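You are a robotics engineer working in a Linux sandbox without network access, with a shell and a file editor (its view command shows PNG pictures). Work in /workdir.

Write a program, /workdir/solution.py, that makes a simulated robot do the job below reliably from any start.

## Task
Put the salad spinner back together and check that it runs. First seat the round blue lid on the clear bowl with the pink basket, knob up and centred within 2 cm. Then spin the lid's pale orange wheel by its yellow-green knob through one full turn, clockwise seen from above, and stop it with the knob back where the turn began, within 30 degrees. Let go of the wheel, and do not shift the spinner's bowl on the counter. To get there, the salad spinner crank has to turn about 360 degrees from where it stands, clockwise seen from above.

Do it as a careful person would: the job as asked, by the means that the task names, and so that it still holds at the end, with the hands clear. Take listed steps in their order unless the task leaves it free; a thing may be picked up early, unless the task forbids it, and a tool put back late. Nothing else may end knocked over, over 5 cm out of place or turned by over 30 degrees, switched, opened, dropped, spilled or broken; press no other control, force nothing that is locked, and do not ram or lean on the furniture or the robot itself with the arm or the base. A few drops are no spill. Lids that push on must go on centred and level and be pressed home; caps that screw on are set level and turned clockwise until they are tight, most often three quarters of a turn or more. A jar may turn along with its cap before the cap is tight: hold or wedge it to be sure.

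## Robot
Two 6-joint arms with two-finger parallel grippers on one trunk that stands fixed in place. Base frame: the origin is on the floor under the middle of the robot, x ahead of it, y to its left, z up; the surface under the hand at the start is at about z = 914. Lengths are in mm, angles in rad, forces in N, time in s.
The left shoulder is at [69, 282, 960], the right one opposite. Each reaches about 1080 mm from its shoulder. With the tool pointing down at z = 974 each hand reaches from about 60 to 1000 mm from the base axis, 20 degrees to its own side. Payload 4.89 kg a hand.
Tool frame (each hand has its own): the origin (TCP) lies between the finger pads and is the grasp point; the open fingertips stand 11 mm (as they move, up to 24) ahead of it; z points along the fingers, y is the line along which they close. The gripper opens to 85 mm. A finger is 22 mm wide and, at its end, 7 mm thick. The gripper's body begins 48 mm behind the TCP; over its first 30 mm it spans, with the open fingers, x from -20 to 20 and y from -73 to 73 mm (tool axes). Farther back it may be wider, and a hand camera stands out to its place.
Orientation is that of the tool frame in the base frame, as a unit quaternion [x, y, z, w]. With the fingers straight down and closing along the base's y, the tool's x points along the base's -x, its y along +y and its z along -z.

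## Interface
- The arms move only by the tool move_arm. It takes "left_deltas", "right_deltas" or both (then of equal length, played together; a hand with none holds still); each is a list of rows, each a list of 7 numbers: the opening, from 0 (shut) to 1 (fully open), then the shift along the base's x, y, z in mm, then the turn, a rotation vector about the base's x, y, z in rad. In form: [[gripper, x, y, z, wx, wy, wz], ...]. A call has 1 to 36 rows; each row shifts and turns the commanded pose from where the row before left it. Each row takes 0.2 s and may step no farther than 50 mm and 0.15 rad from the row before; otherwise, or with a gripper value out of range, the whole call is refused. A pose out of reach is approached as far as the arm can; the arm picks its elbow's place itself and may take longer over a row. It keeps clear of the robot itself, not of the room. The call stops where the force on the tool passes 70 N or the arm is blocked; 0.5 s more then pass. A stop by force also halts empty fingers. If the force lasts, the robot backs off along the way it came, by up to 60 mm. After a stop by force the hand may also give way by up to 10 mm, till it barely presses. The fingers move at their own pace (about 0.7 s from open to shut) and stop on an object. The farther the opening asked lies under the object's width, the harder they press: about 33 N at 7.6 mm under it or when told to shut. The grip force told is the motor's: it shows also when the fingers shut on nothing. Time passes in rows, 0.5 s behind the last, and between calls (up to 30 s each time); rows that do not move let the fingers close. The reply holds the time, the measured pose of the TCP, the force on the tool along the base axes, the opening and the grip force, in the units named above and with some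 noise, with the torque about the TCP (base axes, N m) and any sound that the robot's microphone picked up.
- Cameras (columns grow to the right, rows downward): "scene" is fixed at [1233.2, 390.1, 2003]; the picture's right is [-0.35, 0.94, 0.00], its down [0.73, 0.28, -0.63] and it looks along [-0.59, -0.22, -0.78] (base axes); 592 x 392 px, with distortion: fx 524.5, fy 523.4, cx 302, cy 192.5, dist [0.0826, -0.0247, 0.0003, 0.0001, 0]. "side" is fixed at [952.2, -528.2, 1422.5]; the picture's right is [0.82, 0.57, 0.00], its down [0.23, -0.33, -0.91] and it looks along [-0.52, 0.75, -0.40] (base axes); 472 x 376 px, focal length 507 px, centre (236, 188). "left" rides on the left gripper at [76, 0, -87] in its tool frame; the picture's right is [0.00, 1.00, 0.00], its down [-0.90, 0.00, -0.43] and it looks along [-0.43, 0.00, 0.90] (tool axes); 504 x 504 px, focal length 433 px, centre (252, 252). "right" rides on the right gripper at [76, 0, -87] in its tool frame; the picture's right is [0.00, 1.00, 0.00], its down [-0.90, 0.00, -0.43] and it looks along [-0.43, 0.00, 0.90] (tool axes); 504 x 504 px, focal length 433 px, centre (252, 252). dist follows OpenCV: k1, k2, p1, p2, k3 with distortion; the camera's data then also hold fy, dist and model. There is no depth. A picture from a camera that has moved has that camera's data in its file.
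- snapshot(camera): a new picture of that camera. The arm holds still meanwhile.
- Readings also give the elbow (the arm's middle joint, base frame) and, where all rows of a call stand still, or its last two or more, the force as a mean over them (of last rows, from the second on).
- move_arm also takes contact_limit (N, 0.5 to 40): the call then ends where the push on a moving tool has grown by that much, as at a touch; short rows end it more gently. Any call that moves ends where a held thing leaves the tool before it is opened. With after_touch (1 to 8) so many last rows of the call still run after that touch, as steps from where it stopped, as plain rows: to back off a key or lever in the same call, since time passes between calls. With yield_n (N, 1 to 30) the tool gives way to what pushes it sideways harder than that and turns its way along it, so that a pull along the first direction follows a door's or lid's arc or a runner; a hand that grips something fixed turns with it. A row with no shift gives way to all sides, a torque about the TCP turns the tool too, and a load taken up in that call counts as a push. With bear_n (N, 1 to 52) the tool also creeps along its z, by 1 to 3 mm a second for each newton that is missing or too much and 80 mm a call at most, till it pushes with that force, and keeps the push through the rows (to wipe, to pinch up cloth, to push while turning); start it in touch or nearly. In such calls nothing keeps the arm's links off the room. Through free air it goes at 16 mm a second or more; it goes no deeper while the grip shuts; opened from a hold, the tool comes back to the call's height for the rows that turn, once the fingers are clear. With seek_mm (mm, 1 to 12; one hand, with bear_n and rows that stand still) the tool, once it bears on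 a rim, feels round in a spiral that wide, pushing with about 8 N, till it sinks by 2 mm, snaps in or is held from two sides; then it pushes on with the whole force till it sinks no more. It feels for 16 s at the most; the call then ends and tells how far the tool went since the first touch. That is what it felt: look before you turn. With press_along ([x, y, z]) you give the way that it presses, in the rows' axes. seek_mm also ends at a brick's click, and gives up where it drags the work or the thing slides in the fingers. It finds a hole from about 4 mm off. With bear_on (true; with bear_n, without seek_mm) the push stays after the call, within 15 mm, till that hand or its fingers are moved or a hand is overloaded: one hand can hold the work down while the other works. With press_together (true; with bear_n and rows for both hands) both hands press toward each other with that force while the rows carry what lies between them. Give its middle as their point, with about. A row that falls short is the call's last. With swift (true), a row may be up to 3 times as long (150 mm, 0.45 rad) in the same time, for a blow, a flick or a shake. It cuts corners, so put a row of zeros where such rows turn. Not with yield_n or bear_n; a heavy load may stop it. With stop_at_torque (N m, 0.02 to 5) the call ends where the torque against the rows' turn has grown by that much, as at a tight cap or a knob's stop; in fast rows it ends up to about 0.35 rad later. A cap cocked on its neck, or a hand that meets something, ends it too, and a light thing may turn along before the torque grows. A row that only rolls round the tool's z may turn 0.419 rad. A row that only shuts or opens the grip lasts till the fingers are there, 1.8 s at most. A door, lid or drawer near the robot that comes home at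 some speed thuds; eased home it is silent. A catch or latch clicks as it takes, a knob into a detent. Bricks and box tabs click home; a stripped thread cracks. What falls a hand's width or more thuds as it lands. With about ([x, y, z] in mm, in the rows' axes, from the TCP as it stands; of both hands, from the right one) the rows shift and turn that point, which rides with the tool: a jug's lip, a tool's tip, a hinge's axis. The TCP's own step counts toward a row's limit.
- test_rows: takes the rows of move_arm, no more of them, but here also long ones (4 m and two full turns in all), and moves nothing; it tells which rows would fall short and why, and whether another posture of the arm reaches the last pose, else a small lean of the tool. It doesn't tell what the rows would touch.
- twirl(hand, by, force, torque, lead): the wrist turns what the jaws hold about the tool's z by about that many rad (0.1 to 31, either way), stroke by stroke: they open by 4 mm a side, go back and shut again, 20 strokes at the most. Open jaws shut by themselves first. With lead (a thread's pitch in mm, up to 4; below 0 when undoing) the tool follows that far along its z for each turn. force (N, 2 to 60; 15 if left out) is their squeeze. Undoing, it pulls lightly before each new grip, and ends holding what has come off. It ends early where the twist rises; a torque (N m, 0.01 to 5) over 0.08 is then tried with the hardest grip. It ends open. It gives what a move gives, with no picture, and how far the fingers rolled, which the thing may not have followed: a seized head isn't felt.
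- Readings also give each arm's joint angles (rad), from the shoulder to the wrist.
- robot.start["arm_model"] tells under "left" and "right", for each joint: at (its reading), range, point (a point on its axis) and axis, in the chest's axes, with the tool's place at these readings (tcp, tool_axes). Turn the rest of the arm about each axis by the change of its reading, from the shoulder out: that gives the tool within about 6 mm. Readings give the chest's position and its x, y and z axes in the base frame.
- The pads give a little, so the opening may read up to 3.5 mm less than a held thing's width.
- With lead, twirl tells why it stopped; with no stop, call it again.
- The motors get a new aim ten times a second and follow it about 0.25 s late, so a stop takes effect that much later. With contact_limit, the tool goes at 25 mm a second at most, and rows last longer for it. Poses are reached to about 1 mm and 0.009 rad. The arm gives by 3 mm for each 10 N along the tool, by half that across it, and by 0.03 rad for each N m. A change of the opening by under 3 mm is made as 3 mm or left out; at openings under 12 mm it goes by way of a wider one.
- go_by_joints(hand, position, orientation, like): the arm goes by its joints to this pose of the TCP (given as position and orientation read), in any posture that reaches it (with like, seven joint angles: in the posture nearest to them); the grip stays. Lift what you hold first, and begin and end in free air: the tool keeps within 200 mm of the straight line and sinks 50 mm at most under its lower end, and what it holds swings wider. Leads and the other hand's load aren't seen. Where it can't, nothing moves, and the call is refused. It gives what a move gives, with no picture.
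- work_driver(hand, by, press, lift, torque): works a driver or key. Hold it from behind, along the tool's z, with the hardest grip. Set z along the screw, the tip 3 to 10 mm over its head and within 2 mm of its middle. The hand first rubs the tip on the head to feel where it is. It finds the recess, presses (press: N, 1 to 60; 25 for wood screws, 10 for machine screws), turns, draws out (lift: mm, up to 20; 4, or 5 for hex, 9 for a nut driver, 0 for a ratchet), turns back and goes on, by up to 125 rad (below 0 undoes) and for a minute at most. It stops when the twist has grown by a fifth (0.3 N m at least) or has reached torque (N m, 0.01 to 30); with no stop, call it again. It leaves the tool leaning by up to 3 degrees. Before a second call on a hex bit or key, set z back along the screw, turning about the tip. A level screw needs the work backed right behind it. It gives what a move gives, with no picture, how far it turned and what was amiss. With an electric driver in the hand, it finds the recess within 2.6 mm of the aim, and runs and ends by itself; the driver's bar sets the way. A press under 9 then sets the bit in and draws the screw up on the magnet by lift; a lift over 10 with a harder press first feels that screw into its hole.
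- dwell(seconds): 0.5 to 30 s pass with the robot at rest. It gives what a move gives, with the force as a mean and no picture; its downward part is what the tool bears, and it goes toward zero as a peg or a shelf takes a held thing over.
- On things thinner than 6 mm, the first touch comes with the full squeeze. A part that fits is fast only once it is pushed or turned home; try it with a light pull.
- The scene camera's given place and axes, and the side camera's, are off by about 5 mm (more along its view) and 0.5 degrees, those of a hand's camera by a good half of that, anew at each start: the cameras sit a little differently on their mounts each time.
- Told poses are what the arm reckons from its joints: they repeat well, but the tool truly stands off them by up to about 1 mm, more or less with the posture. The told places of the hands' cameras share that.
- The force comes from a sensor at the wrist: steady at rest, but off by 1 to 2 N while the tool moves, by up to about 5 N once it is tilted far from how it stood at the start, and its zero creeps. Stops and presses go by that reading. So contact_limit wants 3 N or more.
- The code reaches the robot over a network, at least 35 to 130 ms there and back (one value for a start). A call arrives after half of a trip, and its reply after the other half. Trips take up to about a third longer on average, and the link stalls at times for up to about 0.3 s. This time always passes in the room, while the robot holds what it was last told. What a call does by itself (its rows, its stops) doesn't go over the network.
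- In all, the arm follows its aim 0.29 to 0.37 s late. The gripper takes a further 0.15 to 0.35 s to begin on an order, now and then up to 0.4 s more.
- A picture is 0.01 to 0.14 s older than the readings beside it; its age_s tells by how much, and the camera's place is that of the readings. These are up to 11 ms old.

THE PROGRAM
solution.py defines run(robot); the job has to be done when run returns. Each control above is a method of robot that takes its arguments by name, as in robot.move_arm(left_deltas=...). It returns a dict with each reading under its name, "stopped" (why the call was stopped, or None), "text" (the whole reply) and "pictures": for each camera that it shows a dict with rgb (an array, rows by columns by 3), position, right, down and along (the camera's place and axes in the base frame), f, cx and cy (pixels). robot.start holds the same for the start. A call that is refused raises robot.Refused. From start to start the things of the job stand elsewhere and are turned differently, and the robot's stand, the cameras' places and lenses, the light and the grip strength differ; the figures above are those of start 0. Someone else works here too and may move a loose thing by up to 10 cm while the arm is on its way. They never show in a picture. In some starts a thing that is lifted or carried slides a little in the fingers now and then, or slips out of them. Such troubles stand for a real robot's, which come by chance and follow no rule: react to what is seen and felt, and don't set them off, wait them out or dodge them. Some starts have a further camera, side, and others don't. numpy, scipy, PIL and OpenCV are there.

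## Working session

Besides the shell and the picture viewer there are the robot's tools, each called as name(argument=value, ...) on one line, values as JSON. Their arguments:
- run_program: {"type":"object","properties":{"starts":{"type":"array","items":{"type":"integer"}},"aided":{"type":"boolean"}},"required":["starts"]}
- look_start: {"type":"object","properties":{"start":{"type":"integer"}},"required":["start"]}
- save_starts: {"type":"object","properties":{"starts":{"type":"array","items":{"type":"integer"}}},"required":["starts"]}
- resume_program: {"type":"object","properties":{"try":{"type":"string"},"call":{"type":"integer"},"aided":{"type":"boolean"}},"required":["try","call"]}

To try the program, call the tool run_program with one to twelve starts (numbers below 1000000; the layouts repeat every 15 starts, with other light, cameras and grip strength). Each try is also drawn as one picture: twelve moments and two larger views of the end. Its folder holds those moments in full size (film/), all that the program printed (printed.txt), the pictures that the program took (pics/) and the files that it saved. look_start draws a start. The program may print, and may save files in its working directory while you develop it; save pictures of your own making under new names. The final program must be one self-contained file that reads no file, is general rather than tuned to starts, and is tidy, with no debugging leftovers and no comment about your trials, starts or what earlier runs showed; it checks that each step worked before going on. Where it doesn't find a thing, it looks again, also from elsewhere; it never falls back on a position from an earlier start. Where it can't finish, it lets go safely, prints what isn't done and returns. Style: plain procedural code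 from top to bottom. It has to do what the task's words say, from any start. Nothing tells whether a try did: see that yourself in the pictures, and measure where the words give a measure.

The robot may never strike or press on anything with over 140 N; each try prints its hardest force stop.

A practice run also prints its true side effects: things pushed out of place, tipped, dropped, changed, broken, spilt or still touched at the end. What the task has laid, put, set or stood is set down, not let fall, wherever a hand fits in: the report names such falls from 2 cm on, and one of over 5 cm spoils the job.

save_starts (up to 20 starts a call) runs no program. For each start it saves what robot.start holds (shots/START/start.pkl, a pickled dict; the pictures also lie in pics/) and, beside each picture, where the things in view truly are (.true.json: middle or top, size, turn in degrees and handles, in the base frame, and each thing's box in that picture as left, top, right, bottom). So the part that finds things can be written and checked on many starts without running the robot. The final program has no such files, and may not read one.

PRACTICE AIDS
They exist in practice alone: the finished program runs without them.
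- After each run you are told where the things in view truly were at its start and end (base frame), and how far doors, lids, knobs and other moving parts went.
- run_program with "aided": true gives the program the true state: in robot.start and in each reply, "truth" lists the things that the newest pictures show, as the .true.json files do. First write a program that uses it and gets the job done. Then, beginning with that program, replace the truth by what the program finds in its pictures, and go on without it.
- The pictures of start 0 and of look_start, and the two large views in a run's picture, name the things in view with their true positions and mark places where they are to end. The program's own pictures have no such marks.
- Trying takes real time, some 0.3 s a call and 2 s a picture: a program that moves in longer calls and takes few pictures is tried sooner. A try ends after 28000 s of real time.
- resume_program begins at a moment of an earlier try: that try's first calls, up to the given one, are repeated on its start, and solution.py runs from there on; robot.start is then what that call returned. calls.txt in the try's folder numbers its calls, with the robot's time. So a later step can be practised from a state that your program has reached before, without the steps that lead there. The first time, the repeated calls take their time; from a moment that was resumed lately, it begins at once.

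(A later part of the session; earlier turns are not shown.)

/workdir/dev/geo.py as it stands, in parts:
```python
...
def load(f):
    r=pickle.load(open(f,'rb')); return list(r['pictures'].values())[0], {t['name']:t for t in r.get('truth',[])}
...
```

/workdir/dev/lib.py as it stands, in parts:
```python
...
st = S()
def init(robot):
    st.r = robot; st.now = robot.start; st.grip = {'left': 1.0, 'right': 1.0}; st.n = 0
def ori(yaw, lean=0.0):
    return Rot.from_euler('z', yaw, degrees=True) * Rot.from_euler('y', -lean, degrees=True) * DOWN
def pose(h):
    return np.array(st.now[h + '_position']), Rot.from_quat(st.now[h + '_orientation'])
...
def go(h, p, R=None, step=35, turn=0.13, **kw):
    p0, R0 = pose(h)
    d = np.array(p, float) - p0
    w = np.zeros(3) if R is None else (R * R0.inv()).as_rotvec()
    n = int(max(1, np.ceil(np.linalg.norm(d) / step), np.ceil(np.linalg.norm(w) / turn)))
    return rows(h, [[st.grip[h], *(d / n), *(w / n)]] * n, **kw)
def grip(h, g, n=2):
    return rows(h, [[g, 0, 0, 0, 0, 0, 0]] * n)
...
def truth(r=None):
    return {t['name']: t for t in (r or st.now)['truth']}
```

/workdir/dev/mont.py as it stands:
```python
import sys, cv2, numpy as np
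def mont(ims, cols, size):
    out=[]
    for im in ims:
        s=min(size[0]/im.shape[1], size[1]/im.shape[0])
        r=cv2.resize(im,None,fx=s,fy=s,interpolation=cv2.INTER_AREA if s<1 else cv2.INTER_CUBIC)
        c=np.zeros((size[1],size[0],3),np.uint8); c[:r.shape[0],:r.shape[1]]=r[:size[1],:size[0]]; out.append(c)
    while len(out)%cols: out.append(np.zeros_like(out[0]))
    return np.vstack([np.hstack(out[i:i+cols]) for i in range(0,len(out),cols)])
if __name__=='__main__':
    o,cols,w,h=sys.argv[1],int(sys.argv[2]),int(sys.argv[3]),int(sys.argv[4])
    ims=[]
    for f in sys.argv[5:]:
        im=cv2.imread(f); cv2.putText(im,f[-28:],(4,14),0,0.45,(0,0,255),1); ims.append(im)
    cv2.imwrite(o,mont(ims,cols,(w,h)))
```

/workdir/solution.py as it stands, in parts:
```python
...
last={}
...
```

View /workdir/dev/m.png

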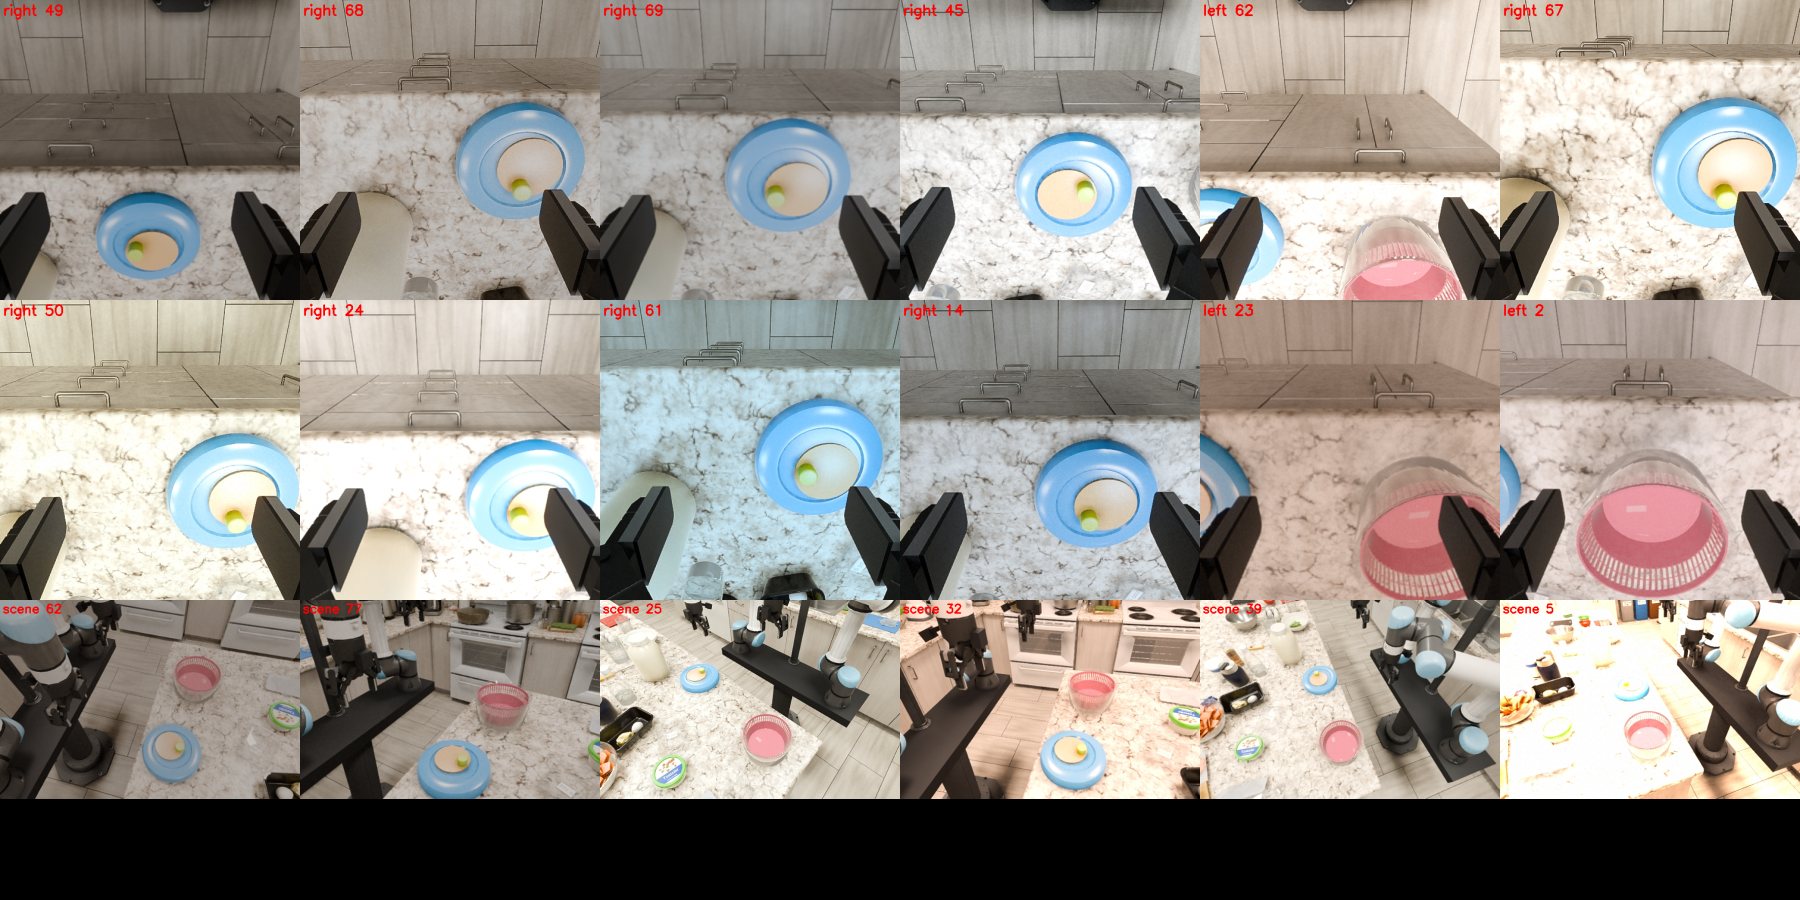

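```bash
cd /workdir; cat > dev/c1.py <<'E'
BASE={'left':np.array([60,420.]),'right':np.array([60,-420.])}
D=[]; last={}
def stretch(h,p,R):
    w=np.array(p)-R.apply([0,0,242]); d=np.linalg.norm(w[:2]-BASE[h]); return np.hypot(np.sqrt(d*d-134**2)-100,w[2]-960)
def sn(c,tag):
    r=st.r.snapshot(camera=c); last.update(truth(r))
    D.append(dict(cam=c,tag=tag,pic=r['pictures'][c],truth=dict(last),now={k:v for k,v in st.now.items() if k.startswith(('left','right'))}))
    l=last['salad spinner lid']; k=last['salad spinner crank']
    return np.array(l['centre']),np.array(k['handles'][0]),np.array(k['pivot']),np.array(last['salad spinner']['centre'])
def head(h,p): v=np.array(p[:2])-BASE[h]; return np.degrees(np.arctan2(v[1],v[0]))
def aim(h,t,d,lean0=0,yaw=None):
    yaw=head(h,t) if yaw is None else yaw
    for lean in range(lean0,70,2):
        R=ori(yaw,lean); p=np.array(t)-R.apply([76-.3*d,0,-87+.954*d])
        if stretch(h,p,R)<790: break
    go(h,p,R); return lean
def run(robot):
    init(robot); last.update(truth())
    for c,p in robot.start['pictures'].items(): D.append(dict(cam=c,tag='start',pic=p,truth=dict(last),now={}))
    for h,s in (('right',-1),('left',1)):
        for yaw,z,lean in ((-60,1200,0),(0,1260,0),(60,1200,0),(0,1170,12)):
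            go(h,[570,s*200,z],ori(s*yaw,lean)); L,K,P,B=sn(h,'cal')
        if h=='right':
            aim(h,L+[0,0,20],370); sn(h,'lid'); go(h,[400,-380,1220],ori(0))
    aim('left',B+[0,0,58],330); sn('left','bowl')
    aim('left',B+[0,0,58],330,20); sn('left','bowl')
    aim('left',L+[0,0,20],370); L,K,P,B=sn('left','lid')
    yaw=head('left',K)
    for lean in range(0,22,2):
        R=ori(yaw,lean)
        if stretch('left',K+[0,0,55],R)<800: break
    g=K-R.apply([0,0,10])
    for i in range(3):
        go('left',g+[0,0,45],R); L,K,P,B=sn('left','near'); g=K-R.apply([0,0,10])+[0,0,lean/8]
        if np.linalg.norm(pose('left')[0]-g-[0,0,45])<5: break
    grip('left',0.62); go('left',g,R,step=10); sn('left','around')
    grip('left',0); go('left',g+[0,0,15],step=5); L,K,P,B=sn('left','held')
    if L[2]<940:
        grip('left',0.62); g=K-R.apply([0,0,10])+[0,0,lean/8]; go('left',g,R,step=10); grip('left',0); go('left',g+[0,0,15],step=5); L,K,P,B=sn('left','held')
    p,_=pose('left'); off=p-L; u=(L-B)[:2]; u/=np.linalg.norm(u)
    go('left',[*(B[:2]+u*265+off[:2]),p[2]],step=20); L,K,P,B=sn('left','held'); sn('scene','beside')
    if L[2]<940:
        grip('left',0.62); g=K-R.apply([0,0,10])+[0,0,lean/8]; go('left',g,R,step=10); grip('left',0); go('left',g+[0,0,15],step=5); L,K,P,B=sn('left','held'); off=pose('left')[0]-L
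    go('left',[*(B[:2]+u*265+off[:2]),1075+off[2]],step=20)
    go('left',[*(B[:2]+off[:2]),1075+off[2]],step=20); L,K,P,B=sn('left','held'); off=pose('left')[0]-L
    aim('right',B+[0,0,20],480,44); sn('right','watch')
    aim('right',B+[0,0,20],480,54); sn('right','watch')
    go('left',[*(B[:2]+off[:2]),1035+off[2]],step=2,contact_limit=4); grip('left',0.62); sn('left','around')
    p,_=pose('left'); go('left',p+[0,0,45]); sn('left','near'); sn('right','seated')
    aim('left',B+[0,0,98],330); sn('left','lid'); sn('scene','seated')
    pickle.dump(D,open('data.pkl','wb')); print('lean',lean)
E
cat dev/lib.py dev/c1.py > solution.py
```

```text
(no output)
```

run_program(starts=[24,61,49,23,62], aided=true)

```text
start 24: the program ran to its end; ended at 69 s after 57 calls; force stops 0; side effects: none; picture: runs/012_start24/film.png
truly, at the start (base frame, mm): salad spinner lid middle [672.0, -273.0, 931.0], turned -86.0 degrees; salad spinner middle [673.0, 213.0, 978.0], turned 172.0 degrees; salad spinner crank middle [680.0, -270.0, 956.0], turned to 0.0 degrees (shut 0.0, open 360.0); salad spinner basket middle [673.0, 213.0, 969.0], turned to -0.0 degrees (shut 0.0, open 360.0); gallon jar lid middle [822.0, -562.0, 1158.0], turned 0.0 degrees
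truly, at the end (base frame, mm): salad spinner lid middle [674.0, 213.0, 1056.0], turned -85.0 degrees; salad spinner middle [674.0, 213.0, 978.0], turned 172.0 degrees; salad spinner crank middle [681.0, 216.0, 1081.0], turned to 2.5 degrees (shut 0.0, open 360.0); salad spinner basket middle [674.0, 213.0, 969.0], turned to -0.1 degrees (shut 0.0, open 360.0)
truly, parts that move: salad spinner crank turns from 0 (shut) to 360 (open) degrees: 0 at the start, 0 to 2.7 on the way, 2.5 at the end; salad spinner basket turns from 0 (shut) to 360 (open) degrees: -0 at the start, -0.1 to -0 on the way, -0.1 at the end; oil drawer slides from 0 (shut) to 292 (open) mm: 0 at the start, 0 to 0 on the way, 0 at the end; utensil top drawer slides from 0 (shut) to 292 (open) mm: 0 at the start, 0 to 0 on the way, 0 at the end
lean 20

start 61: the program ran to its end; ended at 62 s after 52 calls; force stops 0; side effects: none; picture: runs/012_start61/film.png
truly, at the start (base frame, mm): salad spinner lid middle [618.0, -191.0, 931.0], turned -97.0 degrees; salad spinner middle [577.0, 227.0, 978.0], turned 69.0 degrees; salad spinner crank middle [626.0, -189.0, 956.0], turned to 0.0 degrees (shut 0.0, open 360.0); salad spinner basket middle [577.0, 227.0, 969.0], turned to -0.0 degrees (shut 0.0, open 360.0); gallon jar lid middle [722.0, -512.0, 1158.0], turned 0.0 degrees; gallon jar middle [722.0, -512.0, 1039.0], turned 0.0 degrees; oil drawer middle [626.0, 175.0, 768.0], slid to 0.0 (shut 0.0, open 292.0)
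truly, at the end (base frame, mm): salad spinner lid middle [578.0, 226.0, 1057.0], turned -97.0 degrees; salad spinner middle [578.0, 226.0, 978.0], turned 68.0 degrees; salad spinner crank middle [586.0, 228.0, 1083.0], turned to -0.3 degrees (shut 0.0, open 360.0); salad spinner basket middle [578.0, 226.0, 969.0], turned to 0.2 degrees (shut 0.0, open 360.0)
truly, parts that move: salad spinner crank turns from 0 (shut) to 360 (open) degrees: 0 at the start, -0.3 to 1.2 on the way, -0.3 at the end; salad spinner basket turns from 0 (shut) to 360 (open) degrees: -0 at the start, -0 to 0.2 on the way, 0.2 at the end; oil drawer slides from 0 (shut) to 292 (open) mm: 0 at the start, 0 to 0 on the way, 0 at the end
lean 2

start 49: the program ran to its end; ended at 64 s after 52 calls; force stops 0; side effects: none; picture: runs/012_start49/film.png
truly, at the start (base frame, mm): salad spinner lid middle [712.0, -158.0, 931.0], turned -116.0 degrees; salad spinner middle [786.0, 361.0, 978.0], turned -180.0 degrees; salad spinner crank middle [720.0, -159.0, 956.0], turned to 0.0 degrees (shut 0.0, open 360.0)
truly, at the end (base frame, mm): salad spinner lid middle [786.0, 360.0, 1056.0], turned -116.0 degrees; salad spinner middle [786.0, 360.0, 978.0], turned -180.0 degrees; salad spinner crank middle [795.0, 359.0, 1081.0], turned to 0.4 degrees (shut 0.0, open 360.0); salad spinner basket middle [786.0, 360.0, 969.0], turned to 0.1 degrees (shut 0.0, open 360.0); oil drawer middle [726.0, 225.0, 768.0], slid to 0.0 (shut 0.0, open 292.0); crumpled cling film middle [978.0, 415.0, 939.0], turned 10.0 degrees
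truly, parts that move: salad spinner crank turns from 0 (shut) to 360 (open) degrees: 0 at the start, 0 to 0.8 on the way, 0.4 at the end; salad spinner basket turns from 0 (shut) to 360 (open) degrees: -0 at the start, -0 to 0.1 on the way, 0.1 at the end; oil drawer slides from 0 (shut) to 292 (open) mm: 0 at the start, 0 to 0 on the way, 0 at the end; utensil top drawer slides from 0 (shut) to 292 (open) mm: 0 at the start, 0 to 0 on the way, 0 at the end
lean 10

start 23: the program ran to its end; ended at 63 s after 52 calls; force stops 0; side effects: none; picture: runs/012_start23/film.png
truly, at the start (base frame, mm): salad spinner lid middle [633.0, -172.0, 931.0], turned -22.0 degrees; salad spinner middle [663.0, 234.0, 978.0], turned -17.0 degrees; salad spinner crank middle [634.0, -164.0, 956.0], turned to 0.0 degrees (shut 0.0, open 360.0); salad spinner basket middle [663.0, 234.0, 969.0], turned to -0.0 degrees (shut 0.0, open 360.0); gallon jar lid middle [772.0, -462.0, 1158.0], turned 0.0 degrees
truly, at the end (base frame, mm): salad spinner lid middle [663.0, 235.0, 1057.0], turned -24.0 degrees; salad spinner middle [663.0, 235.0, 978.0], turned -17.0 degrees; salad spinner crank middle [664.0, 243.0, 1082.0], turned to -1.8 degrees (shut 0.0, open 360.0); salad spinner basket middle [663.0, 235.0, 969.0], turned to -0.1 degrees (shut 0.0, open 360.0)
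truly, parts that move: salad spinner crank turns from 0 (shut) to 360 (open) degrees: 0 at the start, -1.8 to 0 on the way, -1.8 at the end; salad spinner basket turns from 0 (shut) to 360 (open) degrees: -0 at the start, -0.1 to -0 on the way, -0.1 at the end; oil drawer slides from 0 (shut) to 292 (open) mm: 0 at the start, 0 to 0 on the way, 0 at the end; utensil top drawer slides from 0 (shut) to 292 (open) mm: 0 at the start, 0 to 0 on the way, 0 at the end
lean 0

start 62: the program ran to its end; ended at 122 s after 71 calls; force stops 0; side effects: none; picture: runs/012_start62/film.png
truly, at the start (base frame, mm): salad spinner lid middle [685.0, -149.0, 931.0], turned -7.0 degrees; salad spinner middle [721.0, 195.0, 978.0], turned 168.0 degrees; salad spinner crank middle [683.0, -141.0, 956.0], turned to 0.0 degrees (shut 0.0, open 360.0); salad spinner basket middle [721.0, 195.0, 969.0], turned to -0.0 degrees (shut 0.0, open 360.0)
truly, at the end (base frame, mm): salad spinner lid middle [734.0, -194.0, 931.0], turned -7.0 degrees; salad spinner middle [721.0, 195.0, 978.0], turned 168.0 degrees; salad spinner crank middle [731.0, -188.0, 956.0], turned to 16.3 degrees (shut 0.0, open 360.0); salad spinner basket middle [721.0, 195.0, 969.0], turned to -0.0 degrees (shut 0.0, open 360.0)
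truly, parts that move: salad spinner crank turns from 0 (shut) to 360 (open) degrees: 0 at the start, -1.1 to 16.3 on the way, 16.3 at the end; salad spinner basket turns from 0 (shut) to 360 (open) degrees: -0 at the start, -0 to -0 on the way, -0 at the end; oil drawer slides from 0 (shut) to 292 (open) mm: 0 at the start, 0 to 0 on the way, 0 at the end; utensil top drawer slides from 0 (shut) to 292 (open) mm: 0 at the start, 0 to 0 on the way, 0 at the end
lean 4
```

```bash
cd /workdir/dev; cat > d1.py <<'E'
import pickle, numpy as np, cv2
from mont import mont
D=pickle.load(open('../runs/012_start62/data.pkl','rb'))
for d in D[10:]:
    t=d['truth']; print(d['cam'],d['tag'],t['salad spinner lid']['centre'],t['salad spinner crank']['now'],d['now'].get('left_position'),d['now'].get('left_finger_gap'))
D=pickle.load(open('../runs/012_start24/data.pkl','rb'))
ims=[]
for d in D[4:]:
    im=d['pic']['rgb'][...,::-1].copy(); cv2.putText(im,d['cam']+' '+d['tag'],(5,30),0,1,(0,0,255),2); ims.append(im)
cv2.imwrite('m.png',mont(ims,7,(260,260)))
E
python3 d1.py
```

```text
left cal [685.0, -149.0, 931.0] 0.0 [570.5, 200.3, 1260.2] 85.1
left cal [685.0, -149.0, 931.0] 0.0 [569.4, 200.0, 1200.0] 85.1
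left cal [685.0, -149.0, 931.0] 0.0 [571.1, 200.0, 1170.1] 85.1
left bowl [685.0, -149.0, 931.0] 0.0 [698.0, 202.2, 1264.2] 85.1
left bowl [685.0, -149.0, 931.0] 0.0 [628.2, 226.7, 1241.8] 85.1
left lid [685.0, -149.0, 931.0] 0.0 [624.5, -93.2, 1207.6] 85.1
left near [728.0, -189.0, 931.0] 0.0 [711.9, -143.5, 1024.5] 85.1
left near [731.0, -191.0, 931.0] 0.0 [731.2, -162.5, 1023.8] 85.1
left near [731.0, -191.0, 931.0] 0.0 [731.5, -163.4, 1024.0] 85.1
left around [731.0, -191.0, 931.0] 0.0 [734.9, -165.5, 1016.2] 53.3
left held [731.0, -191.0, 931.0] 0.0 [736.0, -166.7, 1013.1] 0.0
left held [731.0, -191.0, 931.0] 0.0 [741.3, -170.8, 1003.7] 0.0
left held [731.0, -191.0, 931.0] -1.1 [738.0, -49.8, 1003.8] 0.0
scene beside [731.0, -191.0, 931.0] -1.1 [738.0, -49.8, 1003.8] 0.0
left held [734.0, -194.0, 931.0] 16.3 [752.7, -162.2, 985.0] 0.0
left held [734.0, -194.0, 931.0] 16.3 [739.8, 226.2, 1129.4] 0.0
right watch [734.0, -194.0, 931.0] 16.3 [739.9, 226.2, 1129.3] 0.0
right watch [734.0, -194.0, 931.0] 16.3 [739.9, 226.0, 1129.3] 0.0
left around [734.0, -194.0, 931.0] 16.3 [719.3, 609.6, 1229.3] 52.4
left near [734.0, -194.0, 931.0] 16.3 [719.4, 610.0, 1274.6] 52.4
right seated [734.0, -194.0, 931.0] 16.3 [719.4, 610.0, 1274.6] 52.4
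left lid [734.0, -194.0, 931.0] 16.3 [684.7, 207.7, 1302.5] 52.4
scene seated [734.0, -194.0, 931.0] 16.3 [684.7, 207.7, 1302.5] 52.4
```

View /workdir/dev/m.png

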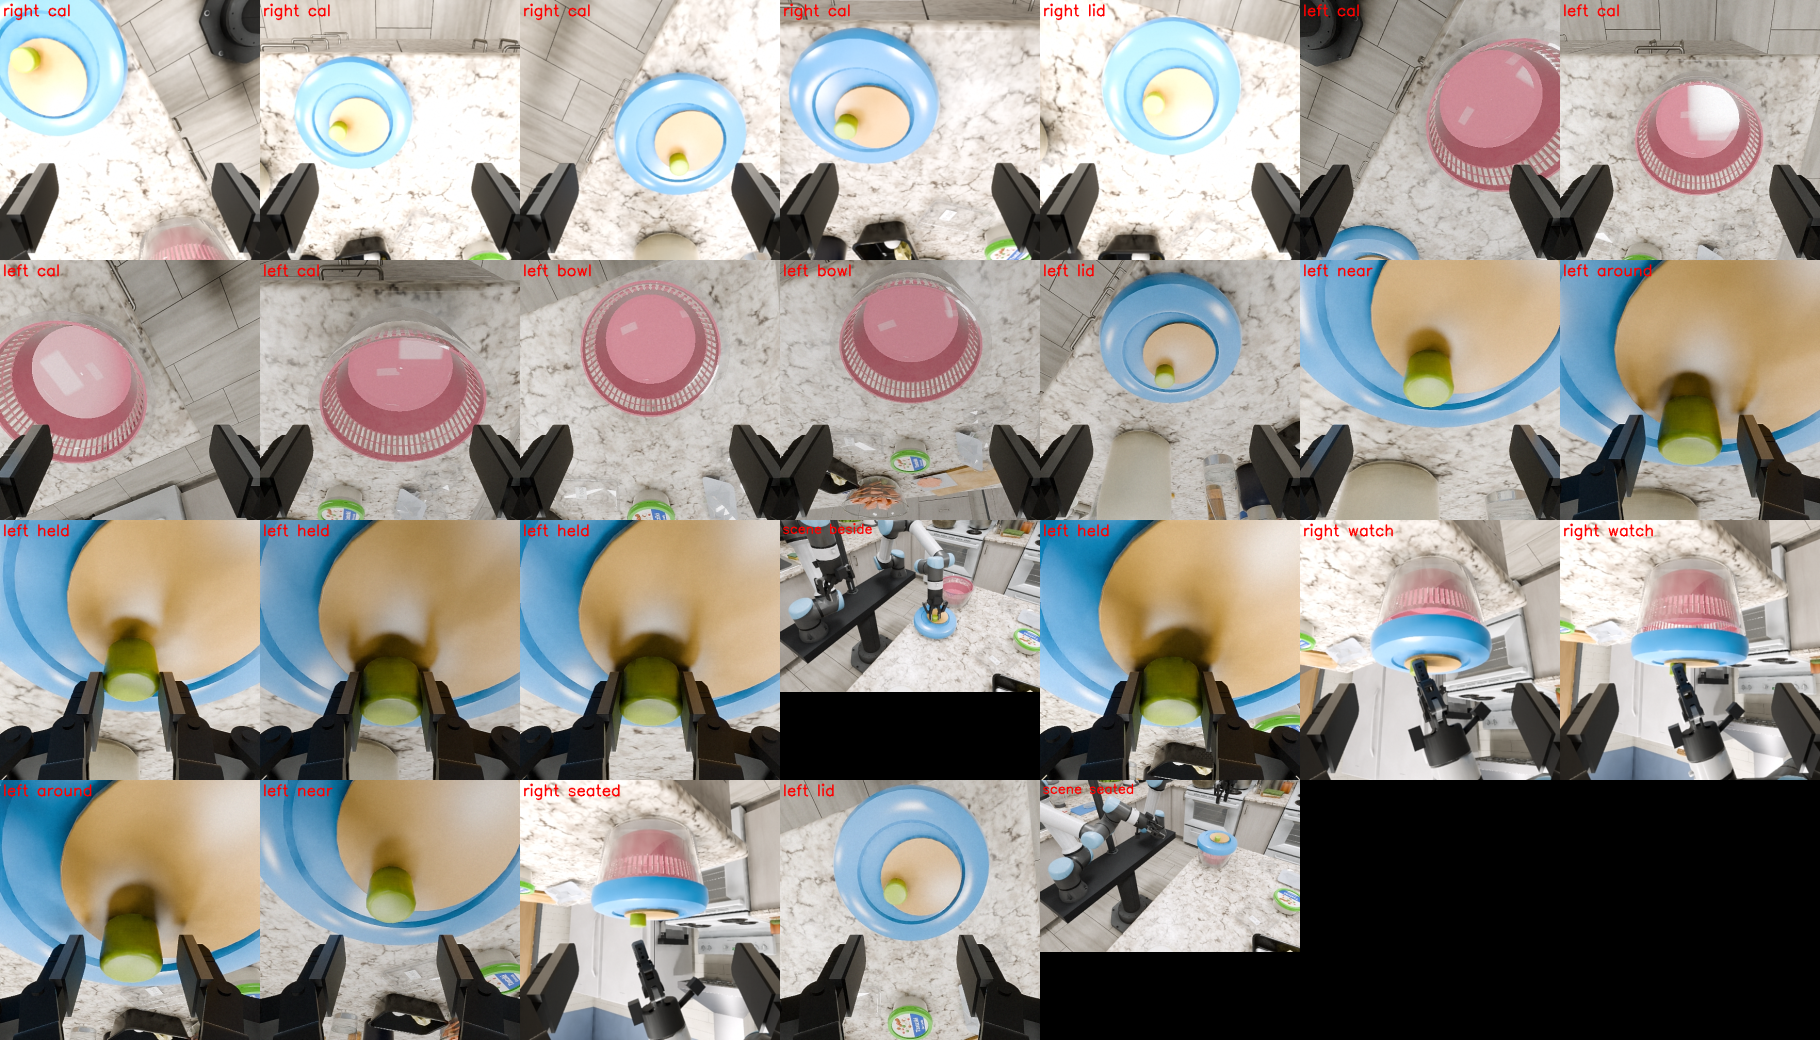

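```bash
cd /workdir/dev; cat > v_cam.py <<'E'
import itertools
from types import SimpleNamespace

import cv2
import numpy as np
from scipy.optimize import least_squares
from scipy.spatial.transform import Rotation

COUNTER = 914.0


# ------------------------------------------------------------------ cameras

def make_view(picture, mount, white):
    """A picture with its camera's pose corrected by `mount` and its colours divided by `white`."""
    axes = np.array([picture["right"], picture["down"], picture["along"]], float)
    return SimpleNamespace(
        position=np.array(picture["position"], float) + mount[:3] @ axes,
        axes=Rotation.from_rotvec(mount[3:]).as_matrix() @ axes,
        focal=np.array([picture["f"], picture.get("fy", picture["f"])]),
        centre=np.array([picture["cx"], picture["cy"]]),
        dist=picture.get("dist", np.zeros(5)),
        rgb=picture["rgb"], white=white)


def project(view, points):
    """Pixel coordinates of base-frame points."""
    local = (points - view.position) @ view.axes.T
    xy = local[..., :2] / np.maximum(local[..., 2:], 1.0)
    r2 = np.minimum((xy ** 2).sum(-1, keepdims=True), 1.0)
    return view.centre + view.focal * xy * (1 + view.dist[0] * r2 + view.dist[1] * r2 ** 2)


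def sample(image, pixels):
    """Image values at fractional pixel coordinates; NaN outside the image."""
    pixels = pixels.astype(np.float32)
    return cv2.remap(image, pixels[..., 0], pixels[..., 1], cv2.INTER_LINEAR, borderValue=np.nan)


def level_grid(height, cell):
    """Points of a level plane over the part of the counter that the arms can work on."""
    x, y = np.meshgrid(np.arange(300, 1100, cell), np.arange(-650, 650, cell))
    return np.stack([x, y, np.full(x.shape, height)], -1).astype(float)


def white_of(rgb):
    """Colour cast of a camera, from a picture that is mostly grey things."""
    pixels = cv2.blur(rgb, (5, 5)).reshape(-1, 3).astype(float)
    pixels = pixels[(pixels.min(1) > 50) & (pixels.max(1) < 245)]
    return np.median(pixels / pixels.mean(1, keepdims=True), axis=0)


def colour_maps(view):
    """How blue, pink and yellow-green each pixel is, whatever its brightness."""
    raw = cv2.GaussianBlur(view.rgb.astype(np.float32), (0, 0), 0.8)
    clipped = np.clip((raw.min(2, keepdims=True) - 225) / 25, 0, 1)
    r, g, b = np.moveaxis(raw / (view.white + clipped * (1 - view.white)).astype(np.float32), 2, 0) + 10
    maps = {"blue": (b - r) / (b + r), "pink": (r + 0.5 * b - 1.5 * g) / (r + g), "green": (1.5 * g - r - 0.5 * b) / (r + g)}
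    dark = cv2.dilate((raw.max(2) < 0.3 * np.percentile(raw.max(2), 75)).astype(np.uint8), np.ones((3, 3))) > 0
    for image in maps.values():
        image[dark] = np.nan
    return maps


def solve_mount(pictures, white):
    """Error of a hand camera's told pose, from the counter's grain seen in several pictures."""
    grid = level_grid(COUNTER, 1.0)
    views = [make_view(picture, np.zeros(6), white) for picture in pictures]
    plans = []
    for view in views:
        grey = cv2.cvtColor(view.rgb, cv2.COLOR_RGB2GRAY).astype(np.float32)
        maps = colour_maps(view)
        grey[~((np.abs(maps["blue"]) < 0.15) & (maps["pink"] < 0.06))] = np.nan
        plans.append(sample(grey, project(view, grid)))
    half, search, pairs = 18, 14, []
    for i, j in itertools.combinations(range(len(views)), 2):
        for row, col in itertools.product(range(40, grid.shape[0] - 40, 20), range(40, grid.shape[1] - 40, 20)):
            patch = plans[i][row - half:row + half + 1, col - half:col + half + 1]
            wide = half + search
            area = plans[j][row - wide:row + wide + 1, col - wide:col + wide + 1]
            if not (patch.std() > 3 and area.std() > 3):
                continue
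            score = cv2.matchTemplate(area, patch, cv2.TM_CCOEFF_NORMED)
            v, u = np.unravel_index(score.argmax(), score.shape)
            if score[v, u] > 0.75 and 0 < u < 2 * search and 0 < v < 2 * search:
                shift = [u - search + peak_offset(*score[v, u - 1:u + 2]),
                         v - search + peak_offset(*score[v - 1:v + 2, u]), 0]
                pairs.append((i, j, grid[row, col], grid[row, col] + shift))
    if len(pairs) < 20:
        return None
    first, second, here, there = map(np.array, zip(*pairs))

    def on_counter(index, points, mount):
        true = [make_view(picture, mount, white) for picture in pictures]
        turn = np.array([a.axes.T @ b.axes for a, b in zip(true, views)])[index]
        origin = np.array([view.position for view in true])[index]
        rays = np.einsum("nij,nj->ni", turn, points - np.array([view.position for view in views])[index])
        return (origin + rays * ((COUNTER - origin[:, 2]) / rays[:, 2])[:, None])[:, :2]

    def misfit(mount):
        apart = on_counter(first, here, mount) - on_counter(second, there, mount)
        return np.r_[apart.ravel(), mount / [10, 10, 10, 0.02, 0.02, 0.02]]

    mount = np.zeros(6)
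    for loss, scale in (("soft_l1", 1.0), ("cauchy", 0.5)):
        mount = least_squares(misfit, mount, loss=loss, f_scale=scale, x_scale=[1, 1, 1, 0.003, 0.003, 0.003]).x
    m=misfit(mount)[:-6]; print(len(pairs), 'med', np.median(np.abs(m)).round(2), 'before', np.median(np.abs(misfit(np.zeros(6)))).round(2), (np.abs(m)<0.7).mean().round(2), mount[:3].round(1), np.degrees(mount[3:]).round(2))
    return mount if np.median(np.abs(misfit(mount))) < 0.8 else None


def peak_offset(before, peak, after):
    """Where the parabola through three neighbouring values has its top."""
    return 0.5 * (before - after) / np.minimum(before - 2 * peak + after, -1e-9)
E
cat > t_cal.py <<'E'
import pickle, time
from v_cam import *
M={}
for s in (24,61,49,23,62):
    D=pickle.load(open(f'../runs/012_start{s}/data.pkl','rb'))
    for h in ('right','left'):
        w=white_of([d for d in D if d['cam']==h and d['tag']=='start'][0]['pic']['rgb'])
        P=[d['pic'] for d in D if d['cam']==h and d['tag']=='cal']
        t=time.time(); print(s,h,w.round(2),[white_of(p['rgb']).round(2) for p in P][1::2],end=' '); M[s,h]=(solve_mount(P,w),w)
print(time.time()-t)
pickle.dump(M,open('mounts.pkl','wb'))
E
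python3 t_cal.py
```

```text
24 right [1.06 1.   0.94] [array([1.05, 1.  , 0.95]), array([1.04, 1.  , 0.96])] 294 med 0.21 before 0.53 0.9 [-2.2 -3.2  3.2] [ 0.6  -0.12  0.15]
24 left [1.04 1.   0.95] [array([1.03, 1.  , 0.96]), array([1.04, 1.  , 0.95])] 185 med 0.16 before 0.62 0.95 [ 1.  -0.5  2.1] [ 0.1   0.46 -0.11]
61 right [0.92 1.03 1.05] [array([0.9 , 1.03, 1.07]), array([0.9 , 1.03, 1.07])] 293 med 0.39 before 1.2 0.85 [-4.4 -3.4  3.3] [ 0.32  0.14 -0.57]
61 left [1.05 1.   0.94] [array([1.04, 1.  , 0.95]), array([1.08, 1.  , 0.93])] 289 med 0.18 before 0.77 0.91 [-1.9 -2.5  9.6] [ 0.42 -0.22 -0.05]
49 right [1.08 1.   0.92] [array([1.05, 1.  , 0.95]), array([1.05, 1.  , 0.95])] 347 med 0.2 before 0.8 0.92 [ 5.3 -1.   3.9] [ 0.42  0.1  -0.24]
49 left [1.07 1.   0.93] [array([1.06, 1.  , 0.94]), array([1.06, 1.  , 0.95])] 1090 med 0.15 before 1.14 0.95 [-1.9  0.8  3.3] [-0.5  -0.08  0.05]
23 right [1.08 0.99 0.92] [array([1.07, 0.99, 0.94]), array([1.07, 0.99, 0.94])] 382 med 0.11 before 0.44 0.95 [ 1.6 -2.3  2. ] [0.5  0.04 0.09]
23 left [1.14 0.98 0.88] [array([1.13, 0.98, 0.89]), array([1.14, 0.98, 0.88])] 339 med 0.22 before 0.81 0.91 [-0.5 -4.   0.3] [ 0.3  -0.22  0.15]
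62 right [1.05 1.   0.95] [array([1.03, 1.  , 0.97]), array([1.03, 1.  , 0.97])] 366 med 0.08 before 0.8 0.97 [-0.1  0.3 -3.8] [ 0.33 -0.19  0.28]
62 left [1.1  1.   0.91] [array([1.07, 1.  , 0.93]), array([1.11, 1.  , 0.89])] 339 med 0.09 before 2.05 0.95 [-0.5 -2.2 -2.2] [-0.11 -0.14  0.18]
1.1617052555084229
```

```bash
cd /workdir/dev; cat > t_map.py <<'E'
import pickle
from v_cam import *
from mont import mont
M=pickle.load(open('mounts.pkl','rb'))
ims=[]
def cm(x,s): 
    y=np.clip(128+np.nan_to_num(x)*s,0,255).astype(np.uint8); o=cv2.applyColorMap(y,cv2.COLORMAP_JET); o[np.isnan(x)]=0; return o
sel=[(24,'right','lid',0),(24,'right','cal',0),(61,'right','lid',0),(24,'left','held',1),(23,'left','held',0),(23,'left','near',0),(49,'left','held',2),(61,'right','watch',1),(23,'left','bowl',1)]
R=[[],[],[]]
for s,h,tag,k in sel:
    D=pickle.load(open(f'../runs/012_start{s}/data.pkl','rb'))
    d=[d for d in D if d['cam']==h and d['tag']==tag][k]
    v=make_view(d['pic'],*M[s,h]); m=colour_maps(v)
    R[0].append(v.rgb[...,::-1]); R[1].append(cm(m['blue'],300)); R[2].append(cm(m['pink' if tag in('watch','bowl') else 'green'],500))
cv2.imwrite('m.png',mont(sum(R,[]),len(sel),(215,215)))
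E
python3 t_map.py
```

```text
(no output)
```

View /workdir/dev/m.png

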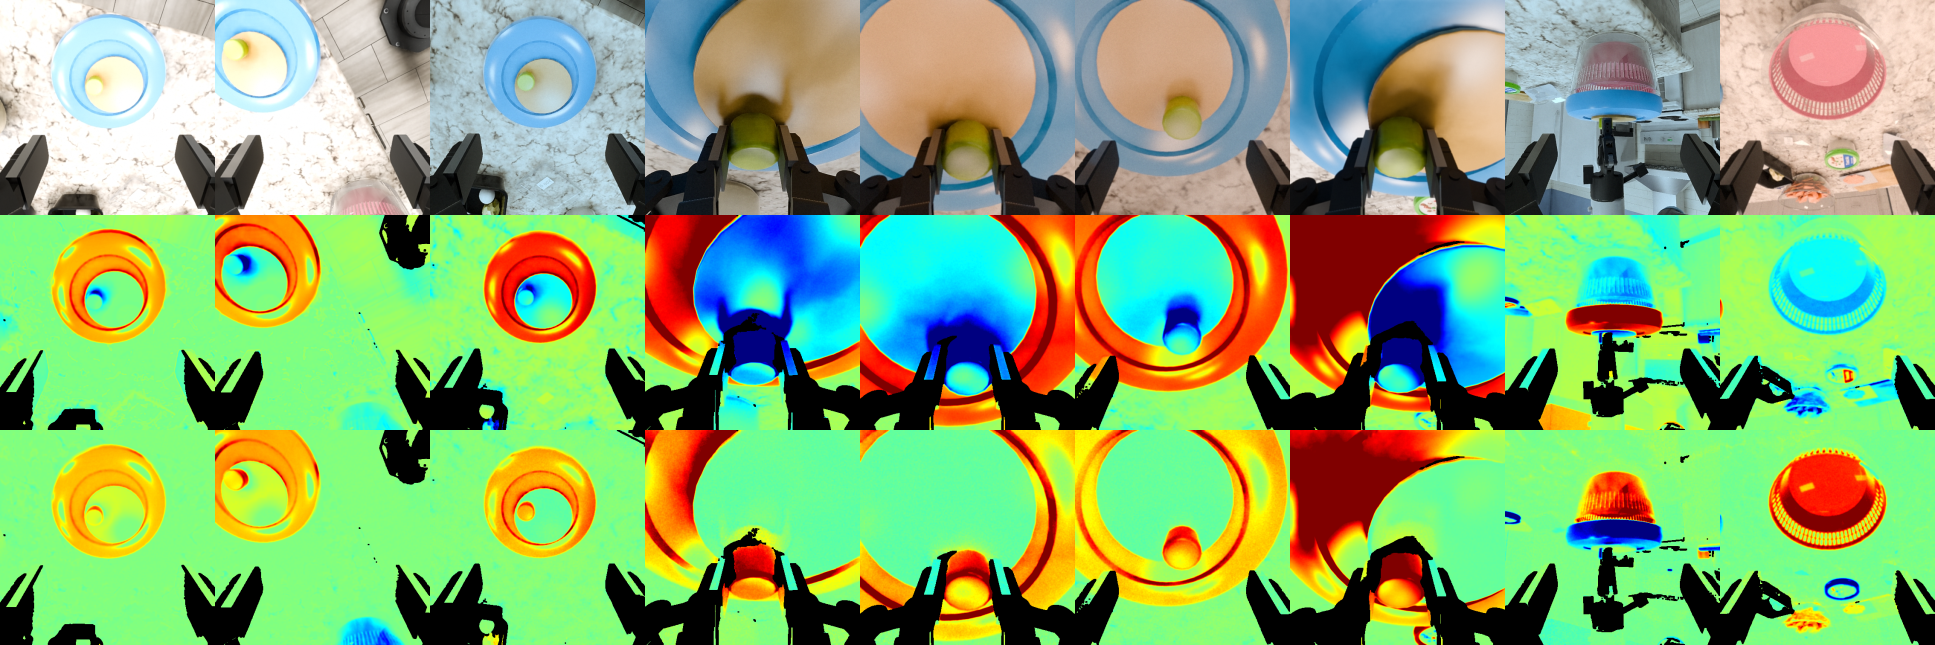

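```bash
cd /workdir/dev; python3 - <<'E'
s=open('v_cam.py').read()
s=s.replace('''"green": (1.5 * g - r - 0.5 * b) / (r + g)}''','''"green": np.minimum((1.5 * g - r - 0.5 * b) / (r + g), (g - b) / (g + b))}''')
open('v_cam.py','w').write(s)
E
cat > t_geo.py <<'E'
import pickle
from v_cam import *
np.set_printoptions(precision=2,suppress=True,linewidth=170)
M=pickle.load(open('mounts.pkl','rb'))
A=np.linspace(0,2*np.pi,180,endpoint=False); RING=np.stack([np.cos(A),np.sin(A),0*A],1)
N=RING[::2,:2]
def edges(v,img,pts,reach,least=0.02):
    uv=project(v,pts); idx=(uv@N.T).argmax(0); p=uv[idx]
    t=np.arange(-reach-2,reach+2.1,1.0)
    prof=sample(img,p[:,None]+t[None,:,None]*N[:,None]); g=prof[:,:-2]-prof[:,2:]
    g0=np.nan_to_num(g); k=g0[:,1:-1].argmax(1)+1; r=np.arange(len(N))
    ok=(g0[r,k]>least)&np.isfinite(g).all(1)
    off=t[k+1]+np.clip(peak_offset(g0[r,k-1],g0[r,k],g0[r,k+1]),-1,1)
    return idx[ok],N[ok],(p*N).sum(1)[ok]+off[ok]
def rings(c,prof): return np.concatenate([c+RING*r+[0,0,z] for r,z in prof])
names='r0 r1 z1 r2 z2 rr zr rw zw rk zk0 zk1 rk2 zk2 rb zb rb2 zb2'.split()
g0=np.array([117.5,118,19,112,32,80,40,57,41,17,41,65,14.5,68,102,122,84,20.])
items=[]
for s in (24,61,49,23,62):
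    D=pickle.load(open(f'../runs/012_start{s}/data.pkl','rb'))
    for d in D:
        if d['cam'] not in('left','right'): continue
        v=make_view(d['pic'],*M[s,d['cam']]); m=colour_maps(v); T=d['truth']
        l=T['salad spinner lid']; c=T['salad spinner crank']; tag=d['tag']
        if s==62 and len(items) and tag in('held','watch','around','seated') : continue
        L=np.array(l['centre'])-[0,0,17]; P=np.array(c['pivot'])-[0,0,36]; K=np.array(c['handles'][0])-[0,0,56]; B=np.array(T['salad spinner']['centre'])-[0,0,64]
        if tag in('lid','near','watch','seated') or tag in('cal','start') and d['cam']=='right': items.append((v,m['blue'],'body',L,s,d['cam']))
        if tag in('lid','near','held','around') or tag in('cal',) and d['cam']=='right':
            items+= [(v,-m['blue'],'wheel',P,s,d['cam']),(v,m['green'],'knob',K,s,d['cam']),(v,m['blue'],'recess',L,s,d['cam'])]
        if tag=='bowl' or tag in('cal',) and d['cam']=='left': items.append((v,m['pink'],'rim',B,s,d['cam']))
        if tag in('watch',): items.append((v,m['pink'],'foot',B,s,d['cam']))
def shape(g,kind,c):
    G=dict(zip(names,g))
    return rings(c,{'body':[(G['r0'],0),(G['r1'],G['z1']),(G['r2'],G['z2']),(G['rr'],G['zr'])],'recess':[(G['rr'],G['zr'])],'wheel':[(G['rw'],G['zw'])],'knob':[(G['rk'],G['zk0']),(G['rk'],G['zk1']),(G['rk2'],G['zk2'])],'rim':[(G['rb'],G['zb'])],'foot':[(G['rb2'],G['zb2']),(102,122)]}[kind])
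g=g0.copy()
for reach in (12,8,5,5):
    E=[edges(v,img,shape(g,k,c),reach) for v,img,k,c,_,_ in items]
    def res(g,split=False):
        R=[((project(it[0],shape(g,it[2],it[3])[i])*n).sum(1)-s)*np.linalg.norm(it[0].position-it[3]-[0,0,50])/433 for it,(i,n,s) in zip(items,E)]
        return R if split else np.concatenate(R+[(g-g0)/3])
    g=least_squares(res,g,loss='cauchy',f_scale=1.0).x
print(dict(zip(names,g.round(1).tolist())))
R=res(g,True)
for k in('body','wheel','knob','recess','rim','foot'):
    r=np.concatenate([x for x,it in zip(R,items) if it[2]==k]); print(k,len(r),np.median(np.abs(r)).round(2),np.percentile(np.abs(r),85).round(2))
for key in M:
    print(key,[ (k,np.median(np.concatenate([x for x,it in zip(R,items) if it[2]==k and it[4:]==key]+[[0]])).round(2).item()) for k in('body','wheel','rim')])
E
python3 t_geo.py; python3 - <<'E'
import json,glob,numpy as np
o=[]
for i in range(15):
    T={}
    for f in glob.glob(f'/workdir/shots/{i}/pics/*.true.json'):
        for t in json.load(open(f))['things']: T[t['name']]=t
    L=np.array(T['salad spinner lid']['centre'][:2]);P=np.array(T['salad spinner crank']['pivot'][:2]);K=np.array(T['salad spinner crank']['handles'][0][:2])
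    a=lambda v:np.degrees(np.arctan2(v[1],v[0]))
    o.append([np.linalg.norm(P-L),np.linalg.norm(K-P),(a(K-P)-a(P-L))%360])
print(np.mean(o,0),np.std(o,0))
E
```

```text
{'r0': 117.7, 'r1': 118.6, 'z1': 5.2, 'r2': 112.0, 'z2': 31.9, 'rr': 77.6, 'zr': 36.6, 'rw': 58.5, 'zw': 38.5, 'rk': 16.0, 'zk0': 41.1, 'zk1': 62.9, 'rk2': 15.2, 'zk2': 64.3, 'rb': 102.0, 'zb': 117.9, 'rb2': 74.1, 'zb2': 18.3}
body 4710 0.93 2.17
wheel 4520 0.75 1.64
knob 4879 0.77 1.61
recess 4245 0.74 1.5
rim 2159 0.87 2.18
foot 293 1.24 4.48
(24, 'right') [('body', -0.0), ('wheel', -0.11), ('rim', 0.0)]
(24, 'left') [('body', -0.06), ('wheel', -0.19), ('rim', -0.44)]
(61, 'right') [('body', 1.94), ('wheel', 1.04), ('rim', 0.0)]
(61, 'left') [('body', 0.77), ('wheel', 0.47), ('rim', 1.01)]
(49, 'right') [('body', -0.23), ('wheel', 0.52), ('rim', 0.0)]
(49, 'left') [('body', -0.12), ('wheel', 0.22), ('rim', 0.65)]
(23, 'right') [('body', -0.55), ('wheel', -1.04), ('rim', 0.0)]
(23, 'left') [('body', -0.32), ('wheel', -0.14), ('rim', -0.05)]
(62, 'right') [('body', -0.07), ('wheel', -0.11), ('rim', 0.0)]
(62, 'left') [('body', -0.87), ('wheel', -0.4), ('rim', -0.46)]
[ 14.36531845  37.82070629 213.81109551] [0.32294348 0.35708389 0.79422906]
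```

```bash
cd /workdir/dev; python3 - <<'E'
import pickle, numpy as np, collections
C=collections.Counter()
for i in range(80):
    s=pickle.load(open(f'../shots/{i}/start.pkl','rb'))
    for c,p in s['pictures'].items(): C[c,p.get('model'),'dist' in p,p['rgb'].shape, round(p['f']) if c in('left','right') else 0]+=1
print(C)
from scipy.spatial.transform import Rotation as R
for s in (61,62):
  D=pickle.load(open(f'../runs/012_start{s}/data.pkl','rb'))
  for d in D:
    if d['tag']=='cal':
        h=d['cam']; p=d['pic']; Q=R.from_quat(d['now'][h+'_orientation'])
        print(s,h,p['age_s'],Q.inv().apply(p['position']-d['now'][h+'_position']).round(1),Q.inv().apply(p['right']).round(4),p['f'],p['cx'])
E
```

```text
Counter({('scene', 'radial', True, (392, 592, 3), 0): 80, ('right', None, False, (504, 504, 3), 433): 80, ('left', None, False, (504, 504, 3), 433): 80, ('side', None, False, (376, 472, 3), 0): 80})
61 right 0.115 [ 76.1  -0.5 -87.1] [0.0033 1.     0.    ] 433.3 252.0
61 right 0.118 [ 75.5  -0.3 -86.9] [1.8e-03 1.0e+00 3.0e-04] 433.3 252.0
61 right 0.098 [ 75.6   0.9 -87.4] [0.0014 1.     0.002 ] 433.3 252.0
61 right 0.111 [ 76.   -0.2 -87.4] [8.e-04 1.e+00 8.e-04] 433.3 252.0
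61 left 0.128 [ 76.5  -0.4 -86.6] [2.7e-03 1.0e+00 7.0e-04] 433.3 252.0
61 left 0.098 [ 76.9   0.4 -87.4] [ 4.e-04  1.e+00 -3.e-04] 433.3 252.0
61 left 0.124 [ 76.4   0.7 -87.2] [-1.e-04  1.e+00 -6.e-04] 433.3 252.0
61 left 0.127 [ 76.7   0.  -87.4] [0.0017 1.     0.    ] 433.3 252.0
62 right 0.036 [ 77.2  -0.4 -87.8] [ 4.e-04  1.e+00 -3.e-04] 433.3 252.0
62 right 0.048 [ 76.3  -1.4 -87.7] [ 6.0e-04  1.0e+00 -1.7e-03] 433.3 252.0
62 right 0.046 [ 75.3  -0.8 -87.6] [ 0.0012  1.     -0.0014] 433.3 252.0
62 right 0.034 [ 76.4  -0.9 -87.4] [-7.0e-04  1.0e+00 -1.5e-03] 433.3 252.0
62 left 0.039 [ 76.6   0.2 -87.2] [ 2.5e-03  1.0e+00 -8.0e-04] 433.3 252.0
62 left 0.037 [ 76.5   0.4 -87.5] [-2.e-04  1.e+00  6.e-04] 433.3 252.0
62 left 0.025 [ 76.3  -0.1 -87.3] [ 7.e-04  1.e+00 -4.e-04] 433.3 252.0
62 left 0.046 [ 76.3   0.3 -87.6] [ 1.e-04  1.e+00 -7.e-04] 433.3 252.0
```

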